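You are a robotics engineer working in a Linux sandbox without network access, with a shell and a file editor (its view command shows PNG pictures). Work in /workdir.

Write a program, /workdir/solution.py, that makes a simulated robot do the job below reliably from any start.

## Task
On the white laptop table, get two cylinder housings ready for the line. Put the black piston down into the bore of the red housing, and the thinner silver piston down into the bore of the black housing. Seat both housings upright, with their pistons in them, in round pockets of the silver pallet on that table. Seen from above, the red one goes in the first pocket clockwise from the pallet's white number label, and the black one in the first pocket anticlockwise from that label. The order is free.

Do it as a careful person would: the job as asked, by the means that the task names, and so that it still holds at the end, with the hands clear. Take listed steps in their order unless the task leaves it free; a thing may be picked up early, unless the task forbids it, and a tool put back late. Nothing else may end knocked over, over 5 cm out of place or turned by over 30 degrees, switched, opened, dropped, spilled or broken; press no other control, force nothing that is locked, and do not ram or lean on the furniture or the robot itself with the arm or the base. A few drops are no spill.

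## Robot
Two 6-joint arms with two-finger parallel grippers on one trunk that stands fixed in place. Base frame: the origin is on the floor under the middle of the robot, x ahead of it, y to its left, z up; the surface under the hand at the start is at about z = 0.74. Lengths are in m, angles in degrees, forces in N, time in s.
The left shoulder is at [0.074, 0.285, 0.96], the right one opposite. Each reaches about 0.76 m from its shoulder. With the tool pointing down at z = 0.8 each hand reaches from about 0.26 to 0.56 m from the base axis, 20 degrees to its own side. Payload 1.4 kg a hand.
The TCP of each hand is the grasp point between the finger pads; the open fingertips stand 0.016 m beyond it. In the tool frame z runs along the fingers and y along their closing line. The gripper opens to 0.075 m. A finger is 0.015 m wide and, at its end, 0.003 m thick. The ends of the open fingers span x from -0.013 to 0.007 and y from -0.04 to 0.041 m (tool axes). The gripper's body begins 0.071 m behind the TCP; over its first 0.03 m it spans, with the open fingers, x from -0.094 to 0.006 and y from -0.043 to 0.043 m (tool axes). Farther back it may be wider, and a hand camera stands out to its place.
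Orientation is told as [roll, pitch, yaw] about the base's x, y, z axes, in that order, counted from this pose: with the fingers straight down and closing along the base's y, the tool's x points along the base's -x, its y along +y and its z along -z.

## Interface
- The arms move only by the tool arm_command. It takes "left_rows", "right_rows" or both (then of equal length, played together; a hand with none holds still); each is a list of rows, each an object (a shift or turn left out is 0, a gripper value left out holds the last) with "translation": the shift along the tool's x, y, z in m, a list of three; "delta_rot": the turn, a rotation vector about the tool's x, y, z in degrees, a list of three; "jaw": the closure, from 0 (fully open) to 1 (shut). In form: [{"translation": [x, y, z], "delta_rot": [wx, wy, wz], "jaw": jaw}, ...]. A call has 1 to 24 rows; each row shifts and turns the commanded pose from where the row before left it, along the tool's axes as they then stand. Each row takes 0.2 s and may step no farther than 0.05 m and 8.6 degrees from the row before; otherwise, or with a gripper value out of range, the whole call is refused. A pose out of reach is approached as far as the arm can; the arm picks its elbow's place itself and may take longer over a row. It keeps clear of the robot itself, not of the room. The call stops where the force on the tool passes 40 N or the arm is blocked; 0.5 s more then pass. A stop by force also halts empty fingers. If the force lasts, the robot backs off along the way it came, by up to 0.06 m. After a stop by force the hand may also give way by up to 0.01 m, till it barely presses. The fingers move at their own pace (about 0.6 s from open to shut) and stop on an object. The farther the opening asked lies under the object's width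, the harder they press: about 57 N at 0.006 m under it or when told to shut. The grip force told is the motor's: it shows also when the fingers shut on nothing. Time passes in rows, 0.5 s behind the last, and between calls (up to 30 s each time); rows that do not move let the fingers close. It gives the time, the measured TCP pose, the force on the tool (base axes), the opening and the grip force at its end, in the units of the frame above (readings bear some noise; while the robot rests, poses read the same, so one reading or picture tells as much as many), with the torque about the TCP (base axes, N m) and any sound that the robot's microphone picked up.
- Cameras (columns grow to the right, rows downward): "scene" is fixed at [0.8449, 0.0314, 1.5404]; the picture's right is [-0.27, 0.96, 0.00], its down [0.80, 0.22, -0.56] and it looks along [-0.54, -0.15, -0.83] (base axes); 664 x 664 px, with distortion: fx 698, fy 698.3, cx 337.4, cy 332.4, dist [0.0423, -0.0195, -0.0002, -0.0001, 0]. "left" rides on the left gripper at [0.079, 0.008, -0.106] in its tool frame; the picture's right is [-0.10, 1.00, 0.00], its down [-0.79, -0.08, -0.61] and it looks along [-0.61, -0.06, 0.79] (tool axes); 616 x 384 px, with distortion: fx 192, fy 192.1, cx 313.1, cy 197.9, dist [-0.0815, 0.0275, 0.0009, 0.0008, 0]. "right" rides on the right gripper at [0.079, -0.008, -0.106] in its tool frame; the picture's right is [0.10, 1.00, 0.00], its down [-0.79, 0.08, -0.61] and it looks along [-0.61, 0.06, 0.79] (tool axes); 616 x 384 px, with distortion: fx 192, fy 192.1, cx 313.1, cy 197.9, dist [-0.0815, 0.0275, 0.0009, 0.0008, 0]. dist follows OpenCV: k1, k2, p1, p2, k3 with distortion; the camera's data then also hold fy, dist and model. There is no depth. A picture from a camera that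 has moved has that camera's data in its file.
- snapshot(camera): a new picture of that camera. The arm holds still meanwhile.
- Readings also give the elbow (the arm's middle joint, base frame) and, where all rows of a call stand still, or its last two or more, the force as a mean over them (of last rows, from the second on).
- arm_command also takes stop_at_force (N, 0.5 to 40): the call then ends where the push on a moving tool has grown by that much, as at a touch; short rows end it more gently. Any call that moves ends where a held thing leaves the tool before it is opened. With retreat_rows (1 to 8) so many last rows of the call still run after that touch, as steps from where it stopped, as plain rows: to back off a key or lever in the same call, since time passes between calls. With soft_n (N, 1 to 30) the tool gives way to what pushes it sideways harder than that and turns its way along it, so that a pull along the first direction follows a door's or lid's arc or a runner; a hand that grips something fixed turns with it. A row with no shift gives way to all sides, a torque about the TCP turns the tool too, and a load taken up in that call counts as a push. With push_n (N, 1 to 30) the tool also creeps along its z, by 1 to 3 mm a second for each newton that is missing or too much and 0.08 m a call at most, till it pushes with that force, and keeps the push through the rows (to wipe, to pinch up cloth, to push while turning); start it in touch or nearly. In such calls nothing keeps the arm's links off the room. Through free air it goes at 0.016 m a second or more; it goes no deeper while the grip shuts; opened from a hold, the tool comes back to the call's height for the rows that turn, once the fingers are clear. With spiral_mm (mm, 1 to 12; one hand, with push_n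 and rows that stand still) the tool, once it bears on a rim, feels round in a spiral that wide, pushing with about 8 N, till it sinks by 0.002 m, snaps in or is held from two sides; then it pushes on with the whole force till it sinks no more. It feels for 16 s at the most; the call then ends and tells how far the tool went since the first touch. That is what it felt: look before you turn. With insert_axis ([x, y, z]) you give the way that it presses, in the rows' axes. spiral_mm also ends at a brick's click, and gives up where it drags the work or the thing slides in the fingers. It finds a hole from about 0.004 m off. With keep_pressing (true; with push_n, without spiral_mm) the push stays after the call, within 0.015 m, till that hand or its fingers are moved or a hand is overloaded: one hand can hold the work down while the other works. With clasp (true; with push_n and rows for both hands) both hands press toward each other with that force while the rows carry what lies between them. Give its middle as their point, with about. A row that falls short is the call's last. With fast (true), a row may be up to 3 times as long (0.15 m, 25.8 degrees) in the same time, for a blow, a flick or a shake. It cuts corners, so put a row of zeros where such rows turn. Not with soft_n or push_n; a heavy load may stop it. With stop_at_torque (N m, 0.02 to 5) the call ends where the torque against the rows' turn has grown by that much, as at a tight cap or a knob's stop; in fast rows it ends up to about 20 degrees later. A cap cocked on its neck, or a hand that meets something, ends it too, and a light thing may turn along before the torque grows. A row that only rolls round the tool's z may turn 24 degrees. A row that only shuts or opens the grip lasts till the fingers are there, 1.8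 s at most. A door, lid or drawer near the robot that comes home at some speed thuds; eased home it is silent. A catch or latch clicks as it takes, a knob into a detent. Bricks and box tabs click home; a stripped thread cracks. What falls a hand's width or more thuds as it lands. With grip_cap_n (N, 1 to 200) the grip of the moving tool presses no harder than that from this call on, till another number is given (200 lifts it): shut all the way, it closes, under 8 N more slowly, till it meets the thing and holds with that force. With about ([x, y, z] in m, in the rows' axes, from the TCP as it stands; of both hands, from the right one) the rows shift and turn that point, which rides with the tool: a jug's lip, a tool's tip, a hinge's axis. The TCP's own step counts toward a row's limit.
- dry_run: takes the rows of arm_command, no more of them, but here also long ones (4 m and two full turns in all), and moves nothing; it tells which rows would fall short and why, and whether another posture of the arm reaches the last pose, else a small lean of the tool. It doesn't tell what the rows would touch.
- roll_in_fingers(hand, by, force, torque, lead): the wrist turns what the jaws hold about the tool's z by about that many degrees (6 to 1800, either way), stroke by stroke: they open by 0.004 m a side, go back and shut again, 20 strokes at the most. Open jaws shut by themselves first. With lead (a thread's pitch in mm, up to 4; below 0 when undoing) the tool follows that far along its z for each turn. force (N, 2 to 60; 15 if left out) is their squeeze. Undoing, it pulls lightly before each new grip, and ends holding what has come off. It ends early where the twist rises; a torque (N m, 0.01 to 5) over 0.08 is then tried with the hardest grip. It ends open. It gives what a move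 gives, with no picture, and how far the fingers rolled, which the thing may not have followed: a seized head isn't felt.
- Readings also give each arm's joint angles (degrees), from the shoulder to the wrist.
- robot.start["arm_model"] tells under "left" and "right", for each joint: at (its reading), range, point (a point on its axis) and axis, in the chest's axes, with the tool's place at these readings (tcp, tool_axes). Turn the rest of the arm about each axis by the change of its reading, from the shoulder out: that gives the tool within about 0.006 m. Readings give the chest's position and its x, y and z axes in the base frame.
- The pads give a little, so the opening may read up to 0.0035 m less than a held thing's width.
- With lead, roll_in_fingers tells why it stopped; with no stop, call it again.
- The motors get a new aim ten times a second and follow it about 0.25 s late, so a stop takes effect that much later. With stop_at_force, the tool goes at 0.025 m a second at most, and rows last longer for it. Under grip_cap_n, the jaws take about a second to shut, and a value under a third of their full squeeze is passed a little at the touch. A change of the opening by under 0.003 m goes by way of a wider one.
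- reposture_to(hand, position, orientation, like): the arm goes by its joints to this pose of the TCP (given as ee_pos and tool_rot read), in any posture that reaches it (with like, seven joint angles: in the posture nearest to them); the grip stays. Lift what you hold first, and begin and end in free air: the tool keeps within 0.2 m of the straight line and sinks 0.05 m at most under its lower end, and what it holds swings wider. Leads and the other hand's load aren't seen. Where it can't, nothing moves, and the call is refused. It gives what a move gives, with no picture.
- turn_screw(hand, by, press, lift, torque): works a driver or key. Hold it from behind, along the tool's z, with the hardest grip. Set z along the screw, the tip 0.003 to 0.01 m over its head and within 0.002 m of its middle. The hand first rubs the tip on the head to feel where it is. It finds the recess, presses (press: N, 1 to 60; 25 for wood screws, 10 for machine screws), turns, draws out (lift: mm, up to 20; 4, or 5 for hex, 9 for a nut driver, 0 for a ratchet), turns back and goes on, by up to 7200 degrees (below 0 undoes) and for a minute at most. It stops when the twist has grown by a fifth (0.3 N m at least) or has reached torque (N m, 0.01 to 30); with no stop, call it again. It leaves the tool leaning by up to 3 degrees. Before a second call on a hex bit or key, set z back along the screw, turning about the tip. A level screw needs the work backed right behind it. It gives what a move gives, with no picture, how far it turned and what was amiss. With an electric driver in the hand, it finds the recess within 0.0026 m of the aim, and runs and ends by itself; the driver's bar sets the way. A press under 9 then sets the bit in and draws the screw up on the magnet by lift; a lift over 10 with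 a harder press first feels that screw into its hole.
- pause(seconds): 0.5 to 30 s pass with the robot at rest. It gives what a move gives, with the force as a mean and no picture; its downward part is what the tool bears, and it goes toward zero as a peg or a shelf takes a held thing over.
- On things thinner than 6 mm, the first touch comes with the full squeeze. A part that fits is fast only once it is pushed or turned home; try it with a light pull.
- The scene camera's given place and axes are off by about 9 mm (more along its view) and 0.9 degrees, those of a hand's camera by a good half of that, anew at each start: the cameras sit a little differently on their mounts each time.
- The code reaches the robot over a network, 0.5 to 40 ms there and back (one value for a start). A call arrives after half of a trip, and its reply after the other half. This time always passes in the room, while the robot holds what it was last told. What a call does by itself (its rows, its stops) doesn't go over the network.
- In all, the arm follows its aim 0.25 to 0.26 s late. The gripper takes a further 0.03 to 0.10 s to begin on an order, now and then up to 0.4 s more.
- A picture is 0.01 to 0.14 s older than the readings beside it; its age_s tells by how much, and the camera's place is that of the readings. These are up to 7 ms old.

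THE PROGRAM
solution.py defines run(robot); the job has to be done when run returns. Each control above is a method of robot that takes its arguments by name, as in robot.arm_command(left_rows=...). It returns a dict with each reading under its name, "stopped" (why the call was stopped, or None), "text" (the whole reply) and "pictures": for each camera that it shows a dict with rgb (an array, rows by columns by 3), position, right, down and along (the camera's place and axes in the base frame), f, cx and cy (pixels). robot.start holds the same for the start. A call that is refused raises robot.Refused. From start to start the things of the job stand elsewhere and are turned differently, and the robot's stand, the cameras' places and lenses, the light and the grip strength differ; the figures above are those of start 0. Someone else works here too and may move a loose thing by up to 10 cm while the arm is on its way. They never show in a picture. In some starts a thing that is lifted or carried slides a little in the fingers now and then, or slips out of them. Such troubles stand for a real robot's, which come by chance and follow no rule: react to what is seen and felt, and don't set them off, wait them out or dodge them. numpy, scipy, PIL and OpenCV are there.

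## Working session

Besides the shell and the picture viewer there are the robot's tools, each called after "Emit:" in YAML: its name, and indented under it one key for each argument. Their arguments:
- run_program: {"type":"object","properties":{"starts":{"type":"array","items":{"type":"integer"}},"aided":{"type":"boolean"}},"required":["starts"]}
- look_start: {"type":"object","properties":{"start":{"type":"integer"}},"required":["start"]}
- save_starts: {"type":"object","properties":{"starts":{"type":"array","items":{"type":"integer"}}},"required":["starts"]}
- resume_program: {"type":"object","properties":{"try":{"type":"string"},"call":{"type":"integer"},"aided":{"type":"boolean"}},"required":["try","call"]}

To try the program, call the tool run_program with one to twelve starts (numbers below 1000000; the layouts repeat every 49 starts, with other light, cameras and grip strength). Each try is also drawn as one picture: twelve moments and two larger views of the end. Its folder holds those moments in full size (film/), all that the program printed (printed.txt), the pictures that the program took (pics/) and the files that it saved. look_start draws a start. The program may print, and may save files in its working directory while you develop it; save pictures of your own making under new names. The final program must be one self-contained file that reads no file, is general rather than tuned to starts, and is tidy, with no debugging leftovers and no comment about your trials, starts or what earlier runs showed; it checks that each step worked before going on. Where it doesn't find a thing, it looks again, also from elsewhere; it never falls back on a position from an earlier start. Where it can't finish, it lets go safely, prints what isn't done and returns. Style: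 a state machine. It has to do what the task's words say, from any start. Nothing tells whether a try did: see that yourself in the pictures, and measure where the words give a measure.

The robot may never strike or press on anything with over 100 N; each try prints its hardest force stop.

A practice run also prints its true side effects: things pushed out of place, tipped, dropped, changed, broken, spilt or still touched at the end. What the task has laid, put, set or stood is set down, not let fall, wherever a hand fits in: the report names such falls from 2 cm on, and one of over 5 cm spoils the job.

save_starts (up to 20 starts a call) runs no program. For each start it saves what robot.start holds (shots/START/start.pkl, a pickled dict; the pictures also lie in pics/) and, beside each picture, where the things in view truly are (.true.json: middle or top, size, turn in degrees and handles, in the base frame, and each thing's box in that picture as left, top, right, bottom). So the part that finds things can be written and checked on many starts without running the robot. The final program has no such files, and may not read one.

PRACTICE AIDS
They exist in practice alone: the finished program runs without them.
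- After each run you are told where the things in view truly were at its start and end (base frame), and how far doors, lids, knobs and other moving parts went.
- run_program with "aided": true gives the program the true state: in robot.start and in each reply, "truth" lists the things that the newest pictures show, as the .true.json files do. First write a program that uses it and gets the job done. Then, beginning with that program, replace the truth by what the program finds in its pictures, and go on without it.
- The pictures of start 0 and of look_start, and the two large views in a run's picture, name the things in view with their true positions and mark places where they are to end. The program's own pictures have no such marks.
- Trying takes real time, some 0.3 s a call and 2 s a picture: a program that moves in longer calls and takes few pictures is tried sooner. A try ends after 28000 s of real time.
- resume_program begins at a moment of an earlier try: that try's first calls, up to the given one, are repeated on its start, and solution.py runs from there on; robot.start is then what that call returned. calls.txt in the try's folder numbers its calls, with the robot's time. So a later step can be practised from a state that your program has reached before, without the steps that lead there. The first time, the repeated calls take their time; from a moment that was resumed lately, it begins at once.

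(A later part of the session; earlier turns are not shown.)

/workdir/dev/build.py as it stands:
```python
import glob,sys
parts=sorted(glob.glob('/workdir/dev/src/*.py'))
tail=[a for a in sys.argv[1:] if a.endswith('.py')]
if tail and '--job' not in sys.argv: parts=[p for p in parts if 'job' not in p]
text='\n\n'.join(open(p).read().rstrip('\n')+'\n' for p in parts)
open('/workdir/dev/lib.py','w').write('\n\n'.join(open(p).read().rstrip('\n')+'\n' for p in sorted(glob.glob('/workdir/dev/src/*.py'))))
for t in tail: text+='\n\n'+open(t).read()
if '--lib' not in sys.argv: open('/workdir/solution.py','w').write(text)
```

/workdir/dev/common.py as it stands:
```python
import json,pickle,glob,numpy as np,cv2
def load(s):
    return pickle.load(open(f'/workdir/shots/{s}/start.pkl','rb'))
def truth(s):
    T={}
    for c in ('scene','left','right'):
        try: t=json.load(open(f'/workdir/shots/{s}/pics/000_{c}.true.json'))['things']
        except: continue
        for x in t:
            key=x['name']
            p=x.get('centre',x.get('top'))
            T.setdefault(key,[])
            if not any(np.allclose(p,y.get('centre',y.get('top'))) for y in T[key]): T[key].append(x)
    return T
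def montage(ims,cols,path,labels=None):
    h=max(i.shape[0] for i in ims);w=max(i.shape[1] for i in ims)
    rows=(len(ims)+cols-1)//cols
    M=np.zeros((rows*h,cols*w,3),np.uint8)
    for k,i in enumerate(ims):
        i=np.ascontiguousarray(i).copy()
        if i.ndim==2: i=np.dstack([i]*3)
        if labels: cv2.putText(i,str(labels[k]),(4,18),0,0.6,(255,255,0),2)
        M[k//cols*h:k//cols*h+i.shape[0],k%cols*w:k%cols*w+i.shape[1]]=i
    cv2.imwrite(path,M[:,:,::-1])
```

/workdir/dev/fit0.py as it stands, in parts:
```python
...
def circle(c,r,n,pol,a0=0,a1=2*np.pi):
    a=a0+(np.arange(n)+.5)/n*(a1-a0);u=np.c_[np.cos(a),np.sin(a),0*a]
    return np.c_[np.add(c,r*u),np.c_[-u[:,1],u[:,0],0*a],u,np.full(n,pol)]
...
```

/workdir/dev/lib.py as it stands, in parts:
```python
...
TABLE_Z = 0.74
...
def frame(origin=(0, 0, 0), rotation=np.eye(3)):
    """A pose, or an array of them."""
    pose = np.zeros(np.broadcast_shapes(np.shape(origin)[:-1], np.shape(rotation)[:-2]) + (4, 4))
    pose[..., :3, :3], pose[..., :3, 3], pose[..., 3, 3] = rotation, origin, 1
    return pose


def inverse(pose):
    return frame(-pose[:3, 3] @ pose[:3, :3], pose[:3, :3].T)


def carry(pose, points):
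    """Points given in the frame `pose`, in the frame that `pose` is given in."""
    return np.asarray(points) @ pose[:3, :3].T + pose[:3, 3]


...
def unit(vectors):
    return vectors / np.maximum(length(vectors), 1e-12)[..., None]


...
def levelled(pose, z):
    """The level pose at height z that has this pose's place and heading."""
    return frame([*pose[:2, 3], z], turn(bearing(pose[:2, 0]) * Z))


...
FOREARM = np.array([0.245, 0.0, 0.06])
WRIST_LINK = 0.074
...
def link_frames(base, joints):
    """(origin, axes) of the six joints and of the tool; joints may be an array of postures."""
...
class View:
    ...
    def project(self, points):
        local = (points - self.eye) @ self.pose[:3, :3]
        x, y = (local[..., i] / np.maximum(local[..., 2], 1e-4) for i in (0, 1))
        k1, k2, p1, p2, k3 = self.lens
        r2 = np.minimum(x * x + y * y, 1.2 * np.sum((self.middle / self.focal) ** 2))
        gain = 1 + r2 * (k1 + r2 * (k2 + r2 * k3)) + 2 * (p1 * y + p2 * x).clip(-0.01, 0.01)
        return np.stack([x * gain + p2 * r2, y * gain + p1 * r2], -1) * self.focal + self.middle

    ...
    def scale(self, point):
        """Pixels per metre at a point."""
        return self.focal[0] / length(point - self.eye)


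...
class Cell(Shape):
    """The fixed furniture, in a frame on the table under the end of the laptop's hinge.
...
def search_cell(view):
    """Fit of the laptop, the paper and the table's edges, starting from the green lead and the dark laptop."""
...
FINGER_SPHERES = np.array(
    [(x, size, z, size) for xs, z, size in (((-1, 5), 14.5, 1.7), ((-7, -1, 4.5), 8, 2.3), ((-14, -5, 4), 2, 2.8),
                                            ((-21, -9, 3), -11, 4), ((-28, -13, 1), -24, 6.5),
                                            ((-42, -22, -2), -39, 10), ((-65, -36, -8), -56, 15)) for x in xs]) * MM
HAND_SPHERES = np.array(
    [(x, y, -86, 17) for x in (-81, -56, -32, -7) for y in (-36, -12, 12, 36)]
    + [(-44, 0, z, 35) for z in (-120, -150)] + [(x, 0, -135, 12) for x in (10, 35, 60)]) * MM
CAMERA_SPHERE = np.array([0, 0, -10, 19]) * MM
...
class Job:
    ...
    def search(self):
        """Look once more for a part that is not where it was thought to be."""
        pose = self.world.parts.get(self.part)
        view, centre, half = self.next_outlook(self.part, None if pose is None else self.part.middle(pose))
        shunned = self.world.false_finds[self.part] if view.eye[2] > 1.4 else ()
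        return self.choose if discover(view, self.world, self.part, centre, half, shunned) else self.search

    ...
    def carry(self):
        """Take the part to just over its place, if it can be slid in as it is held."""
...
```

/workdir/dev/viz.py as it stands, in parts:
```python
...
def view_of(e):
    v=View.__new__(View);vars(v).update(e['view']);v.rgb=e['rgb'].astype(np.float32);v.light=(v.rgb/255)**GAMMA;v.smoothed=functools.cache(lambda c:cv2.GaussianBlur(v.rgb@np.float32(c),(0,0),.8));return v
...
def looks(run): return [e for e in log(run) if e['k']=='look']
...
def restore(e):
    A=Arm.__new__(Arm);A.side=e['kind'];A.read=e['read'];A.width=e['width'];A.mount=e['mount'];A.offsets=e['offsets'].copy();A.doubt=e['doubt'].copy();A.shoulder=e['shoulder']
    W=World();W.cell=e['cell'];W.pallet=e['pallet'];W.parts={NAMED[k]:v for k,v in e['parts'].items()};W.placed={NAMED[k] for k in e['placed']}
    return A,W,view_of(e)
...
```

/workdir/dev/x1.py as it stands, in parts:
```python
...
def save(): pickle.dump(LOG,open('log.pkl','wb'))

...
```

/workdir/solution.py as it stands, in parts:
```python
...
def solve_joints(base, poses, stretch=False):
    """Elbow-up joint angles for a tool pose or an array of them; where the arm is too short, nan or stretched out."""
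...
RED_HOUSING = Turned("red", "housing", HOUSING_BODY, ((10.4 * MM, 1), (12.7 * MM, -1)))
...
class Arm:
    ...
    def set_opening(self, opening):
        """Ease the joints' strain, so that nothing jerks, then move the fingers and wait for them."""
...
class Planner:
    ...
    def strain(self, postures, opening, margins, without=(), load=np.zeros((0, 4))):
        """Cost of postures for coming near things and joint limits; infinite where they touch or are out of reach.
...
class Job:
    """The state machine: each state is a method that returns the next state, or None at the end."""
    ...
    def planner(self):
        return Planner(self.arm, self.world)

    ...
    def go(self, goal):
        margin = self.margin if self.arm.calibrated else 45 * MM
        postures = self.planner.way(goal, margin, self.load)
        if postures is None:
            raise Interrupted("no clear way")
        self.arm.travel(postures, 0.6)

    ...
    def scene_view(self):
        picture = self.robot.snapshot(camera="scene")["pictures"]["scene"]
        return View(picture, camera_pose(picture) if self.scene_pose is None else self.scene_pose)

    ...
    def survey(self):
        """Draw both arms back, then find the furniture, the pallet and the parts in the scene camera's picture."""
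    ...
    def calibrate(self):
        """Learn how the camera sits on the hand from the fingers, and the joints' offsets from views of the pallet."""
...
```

View /workdir/runs/014_start12/film.png

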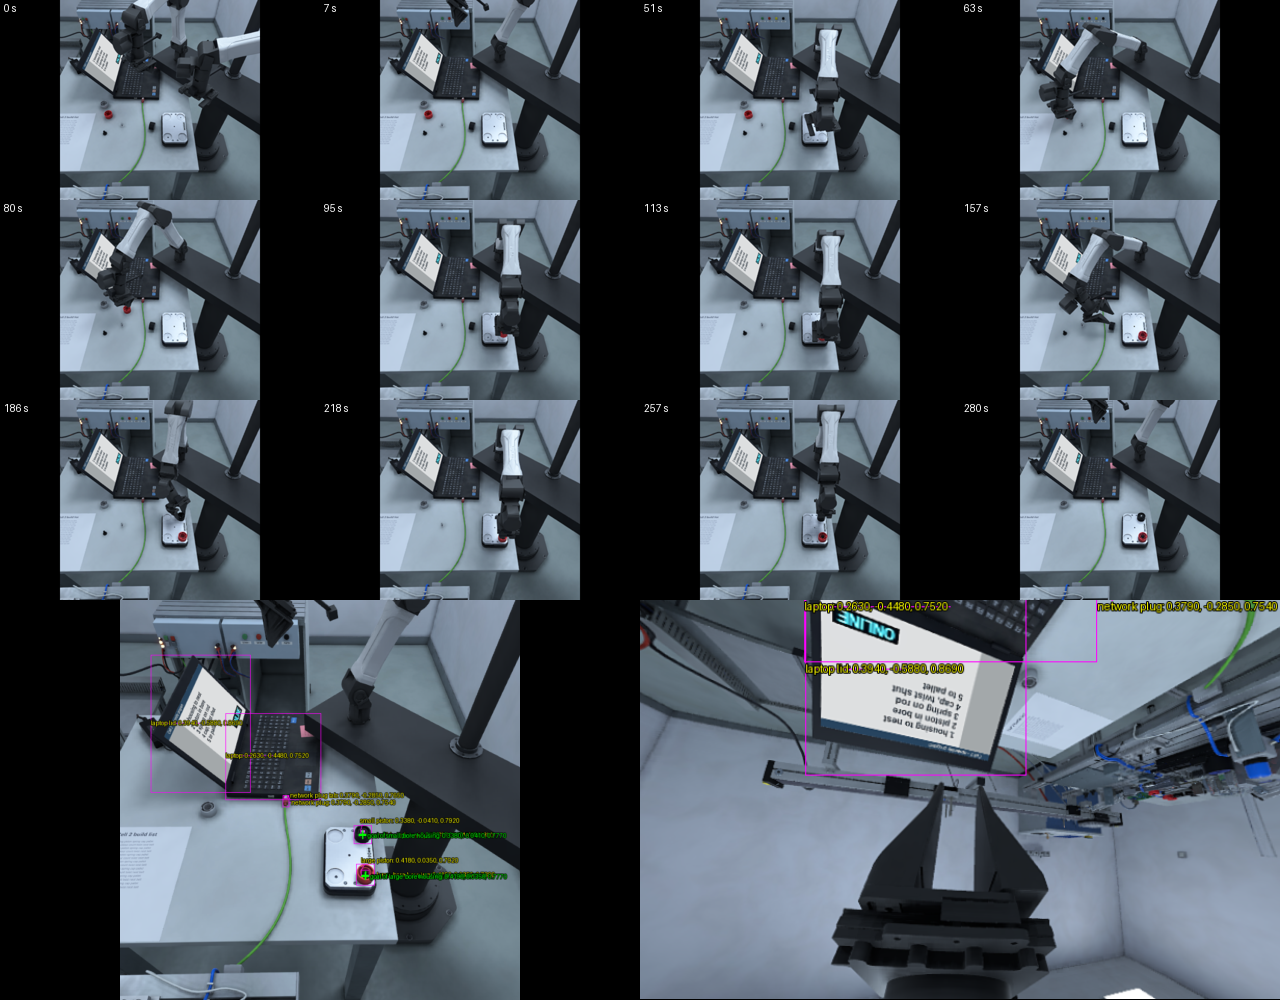

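View /tmp/a.png

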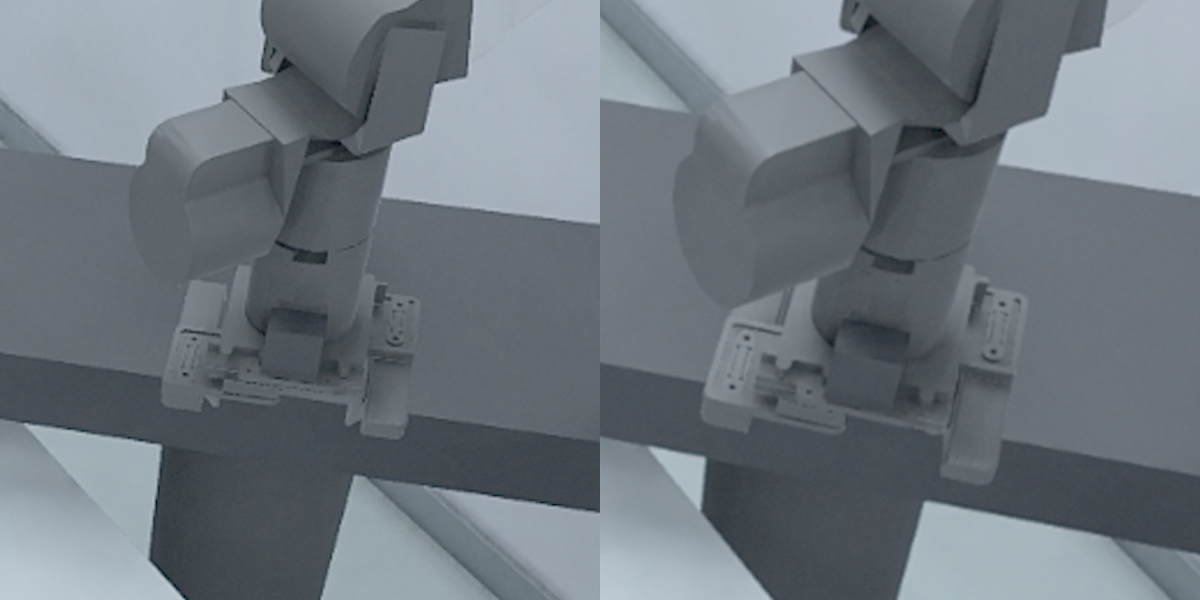

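```bash
cd /workdir/dev; cat > u3.py <<'E'
from viz import *
from PIL import Image
import glob,re
ims=[]
for run in ('014_start12','014_start1','014_start2','014_start0','014_start35'):
    L=looks(run);sc=L[0];v=view_of(sc)
    e1=L[1];cell=e1['cell']
    fit=search_cell(v);m=fit.pose@frame(Cell.work_middle);v.pose=levelled(m,TABLE_Z)@inverse(m)@v.pose
    for f in sorted(glob.glob(f'/workdir/runs/{run}/film/*.png')):
        t=int(re.search(r'_(\d+)s',f).group(1))
        c=[e for e in L if abs(e['t']-t)<.7 and e['kind']!='scene']
        if not c: continue
        e=c[0];A,W,_=restore(e);img=np.array(Image.open(f).convert('RGB'));k=img.shape[0]/664
        links=link_frames(A.base,A.joints);T=A.tool
        cpx=v.project(carry(T,[0,0,-.1]))
        if min(cpx.min(),(664-cpx).min())<70: continue
        h=v.scale(T[:3,3])*.16;z=420/(2*h)
        im=cv2.warpAffine(img,np.float32([[z/k,0,-(cpx[0]-h)*z],[0,z/k,-(cpx[1]-h)*z]]),(420,420),flags=cv2.INTER_CUBIC)
        im=(255*(im/255)**.6).astype(np.uint8).copy()
        fingers = [(FINGER_SPHERES + [0, A.width / 2, 0, 0]) * [1, side, 1, 1] for side in (-1, 1)]
        camera = np.r_[carry(A.mount, CAMERA_SPHERE[:3]), CAMERA_SPHERE[3]]
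        forearm = [(x, 0, FOREARM[2], 0.04) for x in np.linspace(0, FOREARM[0], 5)]
        wrist = [(0, 0, 0, 0.042)] + [(WRIST_LINK, 0, z, 0.036) for z in (0, 0.03, 0.058)]
        mask=np.zeros((420,420),np.uint8)
        for (o,ax),sp in ((links[-1],np.vstack([*fingers,HAND_SPHERES,camera])),(links[2],np.array(forearm)),(links[3],np.array(wrist))):
            for s in sp:
                p=o+ax@s[:3];u=(v.project(p)-cpx+h)*z;cv2.circle(mask,tuple(u.astype(int)),int(s[3]*v.focal[0]/((p-v.eye)@v.pose[:3,2])*z),255,-1)
        cs,_=cv2.findContours(mask,cv2.RETR_LIST,cv2.CHAIN_APPROX_NONE);cv2.drawContours(im,cs,-1,(255,255,0),1)
        side=abs(unit(v.eye-T[:3,3])@T[:3,1])
        ims.append((side,im));print(run,t,round(side,2))
ims.sort(key=lambda x:-x[0]);ims=[x[1] for x in ims[:3]]
Image.fromarray(np.hstack(ims)).save('/tmp/a.png')
E
OMP_NUM_THREADS=1 python u3.py | tr '\n' ';'
```

```text
014_start12 51 0.24;014_start12 63 0.61;014_start12 95 0.11;014_start12 218 0.11;014_start1 68 0.39;014_start1 87 0.77;014_start1 102 0.68;014_start1 228 0.69;014_start2 52 0.68;014_start2 64 0.46;014_start2 114 0.59;014_start2 154 0.73;014_start0 51 0.54;014_start0 64 0.19;014_start0 75 0.39;014_start0 111 0.26;014_start0 153 0.4;014_start35 74 0.59;014_start35 199 0.44;014_start35 264 0.19;
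```

View /tmp/a.png

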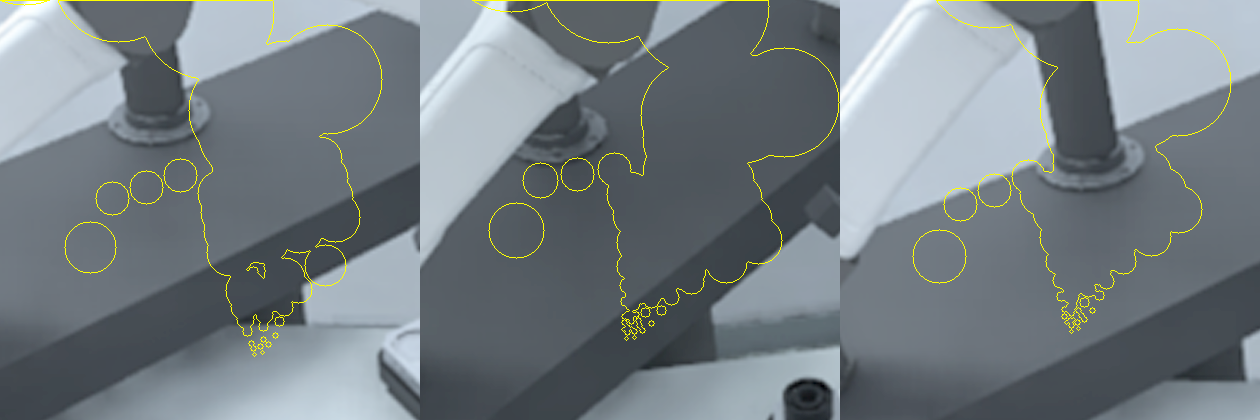

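```bash
cd /workdir/dev; cat > x5.py <<'E'
import pickle
def run(robot):
    J=Job(robot);J.survey();J.part=RED_HOUSING;J.calibrate();A=J.arm
    A.set_opening(0.02);v=J.scene_view();out=[]
    place=np.array([.42,-.12,.93])
    sight=unit(place-v.eye)
    from scipy.spatial.transform import Rotation as Ro
    Rs=Ro.random(60000,random_state=0).as_matrix()
    post=solve_joints(A.base,frame(place-Rs@[-.02,0,-.08],Rs));c=J.planner.strain(post,.02,(.03,.03))
    for want in ([0,1,0],[0,-1,0],[1,0,0],[-1,0,0],[0,0,-1]):
        cost=c+30*(1-(sight@Rs)@want);i=cost.argmin();print(want,c[i],sight@Rs[i])
        if c[i]>6: continue
        try: J.go(post[i])
        except Interrupted as e: print(e);continue
        v=J.scene_view()
        out.append(dict(rgb=v.rgb.astype(np.uint8),view={k:x for k,x in vars(v).items() if k not in('rgb','light','smoothed')},joints=A.joints,base=A.base,mount=A.mount,width=A.width))
    pickle.dump(out,open('out.pkl','wb'))
E
python build.py x5.py --job; tail -22 ../solution.py | head -5
```

```text
def run(robot):
    Job(robot).run()
```

Emit:
run_program:
  starts: [12]
  aided: true

```text
start 12: the program ran to its end; ended at 95 s after 28 calls; force stops 0; side effects: none; picture: runs/015_start12/film.png
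truly, at the start (base frame, m): large piston middle [0.648, -0.264, 0.752], turned 23.0 degrees; housing red top [0.574, -0.338, 0.743], turned 12.0 degrees; small piston middle [0.561, -0.239, 0.752], turned 180.0 degrees; housing black top [0.459, -0.113, 0.76], turned -149.0 degrees; large-bore housing middle [0.574, -0.338, 0.752], turned 2.0 degrees; fourth pocket of pallet 04 top [0.414, 0.03, 0.777], turned 135.0 degrees; small-bore housing middle [0.464, -0.121, 0.76], turned -149.0 degrees; second pocket of pallet 04 top [0.335, -0.048, 0.777], turned 135.0 degrees; network plug tab middle [0.379, -0.285, 0.765], turned to -0.0 degrees (shut 0.0, open 18.0); carrier pallet middle [0.398, -0.033, 0.76], turned 135.0 degrees; network plug middle [0.379, -0.285, 0.754], turned -137.0 degrees; laptop middle [0.263, -0.448, 0.752], turned -137.0 degrees; laptop lid middle [0.394, -0.588, 0.869], turned to 125.1 degrees (shut 0.0, open 135.0); large-bore housing middle [0.552, -0.41, 0.752], turned 135.0 degrees; network lead middle [0.549, -0.116, 0.745]
truly, at the end (base frame, m): large piston middle [0.648, -0.264, 0.752], turned 23.0 degrees; housing red top [0.574, -0.338, 0.743], turned 12.0 degrees; small piston middle [0.561, -0.239, 0.752], turned 180.0 degrees; housing black top [0.459, -0.113, 0.76], turned -149.0 degrees; large-bore housing middle [0.574, -0.338, 0.752], turned 2.0 degrees; fourth pocket of pallet 04 top [0.414, 0.03, 0.777], turned 135.0 degrees; small-bore housing middle [0.464, -0.121, 0.76], turned -149.0 degrees; second pocket of pallet 04 top [0.335, -0.048, 0.777], turned 135.0 degrees; carrier pallet middle [0.398, -0.033, 0.76], turned 135.0 degrees; network lead middle [0.549, -0.116, 0.745]; network plug middle [0.379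, -0.285, 0.754], turned -137.0 degrees; air pressure knob middle [0.822, 0.055, 0.943], turned to 180.0 degrees (shut 0.0, open 240.0); teaching pin middle [0.829, 0.018, 0.805], turned 135.0 degrees; large-bore housing middle [0.552, -0.41, 0.752], turned 135.0 degrees; small piston middle [0.898, -0.083, 0.818], turned 135.0 degrees
truly, parts that move: network plug tab turns from 0 (shut) to 18 (open) degrees: -0 at the start, -0 to -0 on the way, -0 at the end; laptop lid turns from 0 (shut) to 135 (open) degrees: 125.1 at the start, 125.1 to 125.1 on the way, 125.1 at the end; air pressure knob turns from 0 (shut) to 240 (open) degrees: 180 at the start, 180 to 180 on the way, 180 at the end
[0, 1, 0] 0.0 [0.0018938  0.99995937 0.00881326]
[0, -1, 0] 0.0 [-0.00802607 -0.99984829  0.01545923]
[1, 0, 0] 0.0 [ 0.99998113  0.00522637 -0.00323027]
[-1, 0, 0] 0.0055557580981616585 [-0.99048649 -0.10888231  0.08414955]
[0, 0, -1] 1.2300354729325536 [ 0.70906067 -0.32687832 -0.6248068 ]
```

```bash
cd /workdir/dev; ls; wc -l src/*.py; python build.py; wc -l ../solution.py
```

```text
bak
brief.sh
build.py
cam.py
cells.pkl
common.py
d1.py
d2.py
d3.py
d4.py
d5.py
dbg.py
e1.py
e2.py
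e3.py
e4.py
e5.py
e6.py
ed.py
f1.py
f2.py
f3.py
f4.py
f5.py
f6.py
f7.py
finger.npy
fingfit.pkl
fit0.py
g1.py
g2.py
g3.py
g4.py
k1.py
kin.py
l1.py
lay.py
lib.py
lidm.py
mounts.pkl
moves.py
o0.txt
o1.txt
p1.py
p2.py
p3.py
p4.py
palavg.npy
palavg.py
pl.py
plot.py
r1.py
r2.py
r3.py
r4.py
reach.py
seated.pkl
sim.py
slides.sh
src
summ.py
t1.pkl
t1.py
t2.pkl
t2.py
t3.py
t4.py
t5.py
u1.py
u2.py
u3.py
v1.py
v2.py
viz.py
x1.py
x2.py
x3.py
x4.py
x5.py
xlib.py
  104 src/00_head.py
   77 src/10_kinematics.py
  170 src/20_edges.py
  218 src/30_shapes.py
  172 src/40_arm.py
  149 src/50_find.py
  101 src/55_world.py
  270 src/60_plan.py
  118 src/65_watch.py
  406 src/70_job.py
 1785 total
1803 ../solution.py
```

```bash
cd /workdir/dev; cat src/00_head.py src/10_kinematics.py src/20_edges.py
```

```text
"""Put two pistons into their cylinder housings and seat the housings in the pallet.

Lengths are in metres and angles in radians. Poses are 4 x 4 matrices in the base frame.
"""
import copy
import functools
import itertools
from collections import Counter, defaultdict
from dataclasses import dataclass, replace

import cv2
import numpy as np
from scipy import sparse
from scipy.linalg import block_diag
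from scipy.sparse.csgraph import dijkstra

DEG = np.pi / 180
MM = 0.001
X, Y, Z = np.eye(3)
TABLE_Z = 0.74


# ---------------------------------------------------------------- geometry

def turn(vector):
    """Rotation matrix of a rotation vector."""
    return cv2.Rodrigues(np.array(vector, float))[0]


def turn_of(rotation):
    """Rotation vector of a rotation matrix."""
    return cv2.Rodrigues(np.ascontiguousarray(rotation))[0].ravel()


def frame(origin=(0, 0, 0), rotation=np.eye(3)):
    """A pose, or an array of them."""
    pose = np.zeros(np.broadcast_shapes(np.shape(origin)[:-1], np.shape(rotation)[:-2]) + (4, 4))
    pose[..., :3, :3], pose[..., :3, 3], pose[..., 3, 3] = rotation, origin, 1
    return pose


def inverse(pose):
    return frame(-pose[:3, 3] @ pose[:3, :3], pose[:3, :3].T)


def carry(pose, points):
    """Points given in the frame `pose`, in the frame that `pose` is given in."""
    return np.asarray(points) @ pose[:3, :3].T + pose[:3, 3]


def shifted(pose, shift):
    return frame(pose[..., :3, 3] + shift, pose[..., :3, :3])


def twisted(pose, twist):
    """The pose shifted by twist[:3] and turned about its own origin by twist[3:]."""
    return frame(pose[:3, 3] + twist[:3], turn(twist[3:]) @ pose[:3, :3])


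def twist_between(start, end):
    return np.r_[end[:3, 3] - start[:3, 3], turn_of(end[:3, :3] @ start[:3, :3].T)]


def length(vectors):
    return np.linalg.norm(vectors, axis=-1)


def unit(vectors):
    return vectors / np.maximum(length(vectors), 1e-12)[..., None]


def heading(angle):
    return np.stack([np.cos(angle), np.sin(angle), 0 * angle], -1)


def angle_between(a, b):
    return np.arccos(np.clip(np.sum(unit(a) * unit(b), -1), -1, 1))


def bearing(vector):
    return np.arctan2(vector[..., 1], vector[..., 0])


def levelled(pose, z):
    """The level pose at height z that has this pose's place and heading."""
    return frame([*pose[:2, 3], z], turn(bearing(pose[:2, 0]) * Z))


def upright_to(axis):
    """The shortest rotation that takes z to an axis."""
    return turn(heading(bearing(axis) + 90 * DEG) * angle_between(Z, axis))


def tilt_of(pose):
    return angle_between(pose[:3, 2], Z)


def grid(*axes):
    return np.stack(np.meshgrid(*axes, indexing="ij"), -1).reshape(-1, len(axes))


def span(half, step):
    count = int(round(half / step))
    return np.arange(-count, count + 1) * step
# ---------------------------------------------------------------- kinematics
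# Joints are counted as on the right arm: swing, shoulder, elbow, wrist pitch, wrist yaw, roll.

SHOULDER_OUT, SHOULDER_Z = 0.02, 0.96
UPPER_ARM = 0.264
FOREARM = np.array([0.245, 0.0, 0.06])
WRIST_LINK = 0.074
TCP_FROM_WRIST = np.array([0.044, 0.0, 0.1663])
TOOL_AT_HOME = turn(90 * DEG * Y)
TOOL_DOWN = np.diag([-1.0, 1.0, -1.0])
JOINT_LOW = np.array([-140, -85, 28, -86, -80, -116]) * DEG
JOINT_HIGH = np.array([140, 115, 170, 86, 80, 116]) * DEG
# The last stretch before each limit, and the cost of using it up. A straight elbow is weak along the arm.
JOINT_ZONE = np.array([15, 15, 32, 18, 15, 15]) * DEG
JOINT_COST = np.array([3, 3, 6, 3, 3, 2])


def turns(axis, angles):
    """Rotation matrices about a coordinate axis, for any array of angles."""
    skew = np.cross(np.eye(3), axis)
    angles = np.asarray(angles)[..., None, None]
    return np.eye(3) + np.sin(angles) * skew + (1 - np.cos(angles)) * (skew @ skew)


def link_frames(base, joints):
    """(origin, axes) of the six joints and of the tool; joints may be an array of postures."""
    swing, shoulder, elbow, pitch, yaw, roll = np.moveaxis(joints, -1, 0)
    steps = [(np.zeros(3), Z, swing), (SHOULDER_OUT * X, Y, shoulder), (UPPER_ARM * Z, Y, elbow - 90 * DEG),
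             (FOREARM, Y, pitch), (WRIST_LINK * X, -Z, yaw), (np.zeros(3), X, roll)]
    origin, axes, links = base, np.eye(3), []
    for offset, axis, angle in steps:
        origin = origin + axes @ offset
        axes = axes @ turns(axis, angle)
        links.append((origin, axes))
    axes = axes @ TOOL_AT_HOME
    return links + [(origin + axes @ TCP_FROM_WRIST, axes)]


def tool_pose(base, joints):
    return frame(*link_frames(base, joints)[-1])


def jacobian(base, joints, point):
    """Shift and turn of a point that rides with the tool, per unit turn of each joint."""
    links = link_frames(base, joints)
    axes = [rotation @ axis for (_, rotation), axis in zip(links, (Z, Y, Y, Y, -Z, X))]
    return np.array([np.r_[np.cross(axis, point - origin), axis] for (origin, _), axis in zip(links, axes)]).T


def solve_joints(base, poses, stretch=False):
    """Elbow-up joint angles for a tool pose or an array of them; where the arm is too short, nan or stretched out."""
    rotation = poses[..., :3, :3]
    wrist = poses[..., :3, 3] - rotation @ TCP_FROM_WRIST - base
    swing = np.arctan2(wrist[..., 1], wrist[..., 0])
    rest = turns(Z, -swing) @ rotation @ TOOL_AT_HOME.T
    slope = np.arctan2(-rest[..., 2, 0], rest[..., 0, 0])
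    yaw = -np.arcsin(np.clip(rest[..., 1, 0], -1, 1))
    roll = np.arctan2(-rest[..., 1, 2], rest[..., 1, 1])
    out = length(wrist[..., :2]) - SHOULDER_OUT - WRIST_LINK * np.cos(slope)
    up = wrist[..., 2] + WRIST_LINK * np.sin(slope)
    forearm = length(FOREARM)
    cosine = (out ** 2 + up ** 2 - UPPER_ARM ** 2 - forearm ** 2) / (2 * UPPER_ARM * forearm)
    bend = np.arccos(np.clip(cosine, -1, 1) if stretch else np.where(np.abs(cosine) <= 1, cosine, np.nan))
    shoulder = np.arctan2(out, up) - np.arctan2(forearm * np.sin(bend), UPPER_ARM + forearm * np.cos(bend))
    elbow = bend + np.arctan2(FOREARM[2], FOREARM[0])
    return np.stack([swing, shoulder, elbow, slope - shoulder - elbow + 90 * DEG, yaw, roll], -1)


def joint_strain(joints):
    """Cost of a posture for coming near the joints' limits; infinite where it is out of reach."""
    room = np.nan_to_num(np.minimum(joints - JOINT_LOW, JOINT_HIGH - joints), nan=-1.0)
    return np.where(room.min(-1) > 0, (1 - room / JOINT_ZONE).clip(0) ** 2 @ JOINT_COST, np.inf)


def tool_axes(azimuth, lean, roll):
    """Tool pointing down, rolled about its fingers, then leant so that they point toward `azimuth`."""
    return turns(Z, azimuth) @ turns(Y, -np.asarray(lean)) @ TOOL_DOWN @ turns(Z, roll)
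# ---------------------------------------------------------------- pictures and outline fitting
# An outline is an array of edge samples: point, tangent, outward normal and the sign of the
# step in brightness along that normal (0 where either may show).

GREY = np.array([0.3, 0.5, 0.2], np.float32)
GAMMA = 2.2
BLEED_SPREAD = 0.15             # pixels by which cameras differ in how far they shift edges to the bright side
CHANCE = 0.2                    # share of an outline that finds some edge wherever it is put


def camera_pose(picture):
    axes = np.array([picture["right"], picture["down"], picture["along"]]).T
    left, _, right = np.linalg.svd(axes)
    return frame(picture["position"], left @ right)


class View:
    """A picture with its lens and the camera's pose; `hidden` marks what the fingers cover."""

    def __init__(self, picture, pose):
        self.rgb = picture["rgb"].astype(np.float32)
        self.light = (self.rgb / 255) ** GAMMA
        self.pose = pose
        self.focal = np.array([picture["f"], picture["fy"]])
        self.middle = np.array([picture["cx"], picture["cy"]])
        self.lens = np.array(picture["dist"], float)
        self.size = np.array(self.rgb.shape[1::-1])
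        self.hidden = np.zeros(self.rgb.shape[:2], np.uint8)
        self.smoothed = functools.cache(lambda channel: cv2.GaussianBlur(self.rgb @ np.float32(channel), (0, 0), 0.8))

    @property
    def eye(self):
        return self.pose[:3, 3]

    def project(self, points):
        local = (points - self.eye) @ self.pose[:3, :3]
        x, y = (local[..., i] / np.maximum(local[..., 2], 1e-4) for i in (0, 1))
        k1, k2, p1, p2, k3 = self.lens
        r2 = np.minimum(x * x + y * y, 1.2 * np.sum((self.middle / self.focal) ** 2))
        gain = 1 + r2 * (k1 + r2 * (k2 + r2 * k3)) + 2 * (p1 * y + p2 * x).clip(-0.01, 0.01)
        return np.stack([x * gain + p2 * r2, y * gain + p1 * r2], -1) * self.focal + self.middle

    def on_level(self, pixels, z):
        """Where the rays through these pixels meet the level plane at height z."""
        flat = (np.reshape(pixels, (-1, 1, 2)) - self.middle) / self.focal
        flat = cv2.undistortPoints(flat, np.eye(3), self.lens)[:, 0]
        rays = np.c_[flat, np.ones(len(flat))] @ self.pose[:3, :3].T
        return self.eye + rays * ((z - self.eye[2]) / np.minimum(rays[:, 2:], -1e-3))

    def shows(self, pixels, border=3):
        inside = np.all((pixels >= border) & (pixels < self.size - border), -1)
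        columns, rows = np.moveaxis(np.clip(pixels, 0, self.size - 1).astype(int), -1, 0)
        return inside & (self.hidden[rows, columns] == 0)

    def hide(self, corners):
        """Mark what a convex body with these corners covers."""
        pixels = np.round(self.project(corners).clip(-2000, 2000)).astype(np.int32)
        self.hidden = cv2.fillConvexPoly(self.hidden.copy(), cv2.convexHull(pixels), 1)

    def without(self, parts):
        """A copy of the view in which these parts, given with their poses, are hidden too."""
        view = copy.copy(self)
        for part, pose in parts:
            part.hide(view, pose)
        return view

    def scale(self, point):
        """Pixels per metre at a point."""
        return self.focal[0] / length(point - self.eye)


def sample(image, pixels, method=cv2.INTER_LINEAR):
    rows = np.atleast_2d(np.clip(pixels, -1e4, 1e4)).astype(np.float32)
    values = cv2.remap(image, rows.reshape(len(rows), -1, 2), None, method, borderMode=cv2.BORDER_REPLICATE)
    return values.reshape(pixels.shape[:-1] + image.shape[2:])


def ring(radius, z, count, sign, centre=(0, 0)):
    out = heading((np.arange(count) + 0.5) * 2 * np.pi / count)
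    return np.c_[radius * out + [*centre, z], np.cross(Z, out), out, np.full(count, sign)]


def line(start, end, count, out, sign):
    start, end = np.array(start, float), np.array(end, float)
    points = start + np.outer((np.arange(count) + 0.5) / count, end - start)
    return np.c_[points, np.tile([*unit(end - start), *out, sign], (count, 1))]


def polygon(corners, spacing, sign):
    """Level polygon through corners given anticlockwise."""
    corners = np.c_[corners, np.zeros(len(corners))]
    return np.vstack([line(a, b, max(2, int(length(b - a) / spacing)), np.cross(unit(b - a), Z), sign)
                      for a, b in zip(corners, np.roll(corners, -1, 0))])


def in_picture(view, edges, pose):
    """Edge samples as points in the room, as pixels, and as unit normals in the picture."""
    points = carry(pose, edges[:, :3])
    pixels = view.project(points)
    along, out = (view.project(points + 1e-4 * edges[:, i:i + 3] @ pose[:3, :3].T) - pixels for i in (3, 6))
    normals = unit(along)[:, ::-1] * [1, -1]
    return points, pixels, normals * np.sign(np.sum(normals * out, 1))[:, None]


def nearest_steps(light, pixels, normals, signs, reach):
    """Offset along each normal to the most telling step in brightness, and that step's signed height.

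    The lens blurs light, not pixel values, so a step's middle is sought in linear light.
    """
    offsets = np.arange(-reach - 1.5, reach + 1.6, 0.5)
    rays = pixels[:, None] + offsets[:, None] * normals[:, None]
    sideways = (normals[:, ::-1] * [0.7, -0.7])[:, None]
    profile = sum(sample(light, rays + k * sideways, cv2.INTER_CUBIC) for k in (-1, 0, 1)) / 3
    shown = 255 * profile.clip(0) ** (1 / GAMMA)
    slope, height = profile[:, 2:] - profile[:, :-2], shown[:, 3:-1] - shown[:, 1:-3]
    slope = np.where(signs[:, None] == 0, np.abs(slope), slope * signs[:, None])
    before, peak, after, offsets = slope[:, :-2], slope[:, 1:-1], slope[:, 2:], offsets[2:-2]
    merit = np.abs(height) * ((peak >= before) & (peak >= after) & (peak > 0)) * np.exp(-0.5 * (offsets / reach) ** 2)
    best = (np.arange(len(pixels)), merit.argmax(1))
    bend = np.minimum((before - 2 * peak + after)[best], -1e-9)
    found = merit[best] > 0
    return found * (offsets[best[1]] + 0.25 * (before - after)[best] / bend), found * height[best]


@dataclass
class Fit:
    pose: np.ndarray
    covariance: np.ndarray      # of a twist of the pose
    support: float              # share of the visible samples that lie on an edge
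    seen: float                 # share of the samples that are visible
    evidence: float             # samples on an edge, beyond what chance would give


def fit_outline(view, shape, guess, spread, axes=np.eye(3), reach=4.0):
    """Pose at which a shape's outline lies on the picture's edges.

    `spread` says how far the pose may be from the guess, along and about `axes`.
    """
    light = view.light @ shape.channel
    basis = block_diag(axes, axes, 1)
    prior = basis @ np.diag(np.r_[spread, BLEED_SPREAD] ** -2.0) @ basis.T
    pose = guess
    for reach in (reach, reach, 0.5 * reach + 0.75, 1.5, 1.5, 1.5):
        edges = shape.outline(carry(inverse(pose), view.eye))
        points, pixels, normals = in_picture(view, edges, pose)
        offsets, steps = nearest_steps(light, pixels, normals, edges[:, 9], reach)
        visible = view.shows(pixels)
        trust = visible * steps ** 2 / (steps ** 2 + shape.faint ** 2)
        moves = np.array([axis + 0 * points for axis in np.eye(3)] + [np.cross(axis, points - pose[:3, 3]) for axis in np.eye(3)])
        slopes = np.c_[np.sum((view.project(points + 1e-5 * moves) - pixels) * normals, -1).T / 1e-5, np.sign(steps)]
        change, pull = np.zeros(7), prior @ np.r_[twist_between(pose, guess), shape.bleed]
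        for tolerance in np.array([1, 0.5, 0.25, 0.25, 0.25]) * reach:
            weights = trust / (1 + ((offsets - slopes @ change) / tolerance) ** 2)
            information = slopes.T @ (slopes * weights[:, None]) / 0.5 ** 2 + prior
            change = np.linalg.solve(information, slopes.T @ (weights * offsets) / 0.5 ** 2 + pull)
        pose = twisted(pose, change[:6])
    found, count = weights.sum(), visible.sum()
    return Fit(pose, np.linalg.inv(information)[:6, :6], found / max(count, 1), visible.mean(), found - CHANCE * count)


def best_shift(view, shape, guess, shifts):
    """The guess moved by that one of the shifts at which its outline meets the most edges."""
    image = view.smoothed(tuple(shape.channel))
    edges = shape.outline(carry(inverse(guess), view.eye))
    points, _, normals = in_picture(view, edges, guess)
    pixels = view.project(points + shifts[:, None])
    steps = sample(image, pixels + normals) - sample(image, pixels - normals)
    steps = np.where(edges[:, 9] == 0, 0.5 * np.abs(steps), steps * edges[:, 9])
    scores = np.sum((np.tanh(steps / (3 * shape.faint)) - CHANCE) * view.shows(pixels), 1)
    return shifted(guess, shifts[scores.argmax()]), scores.max()
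```

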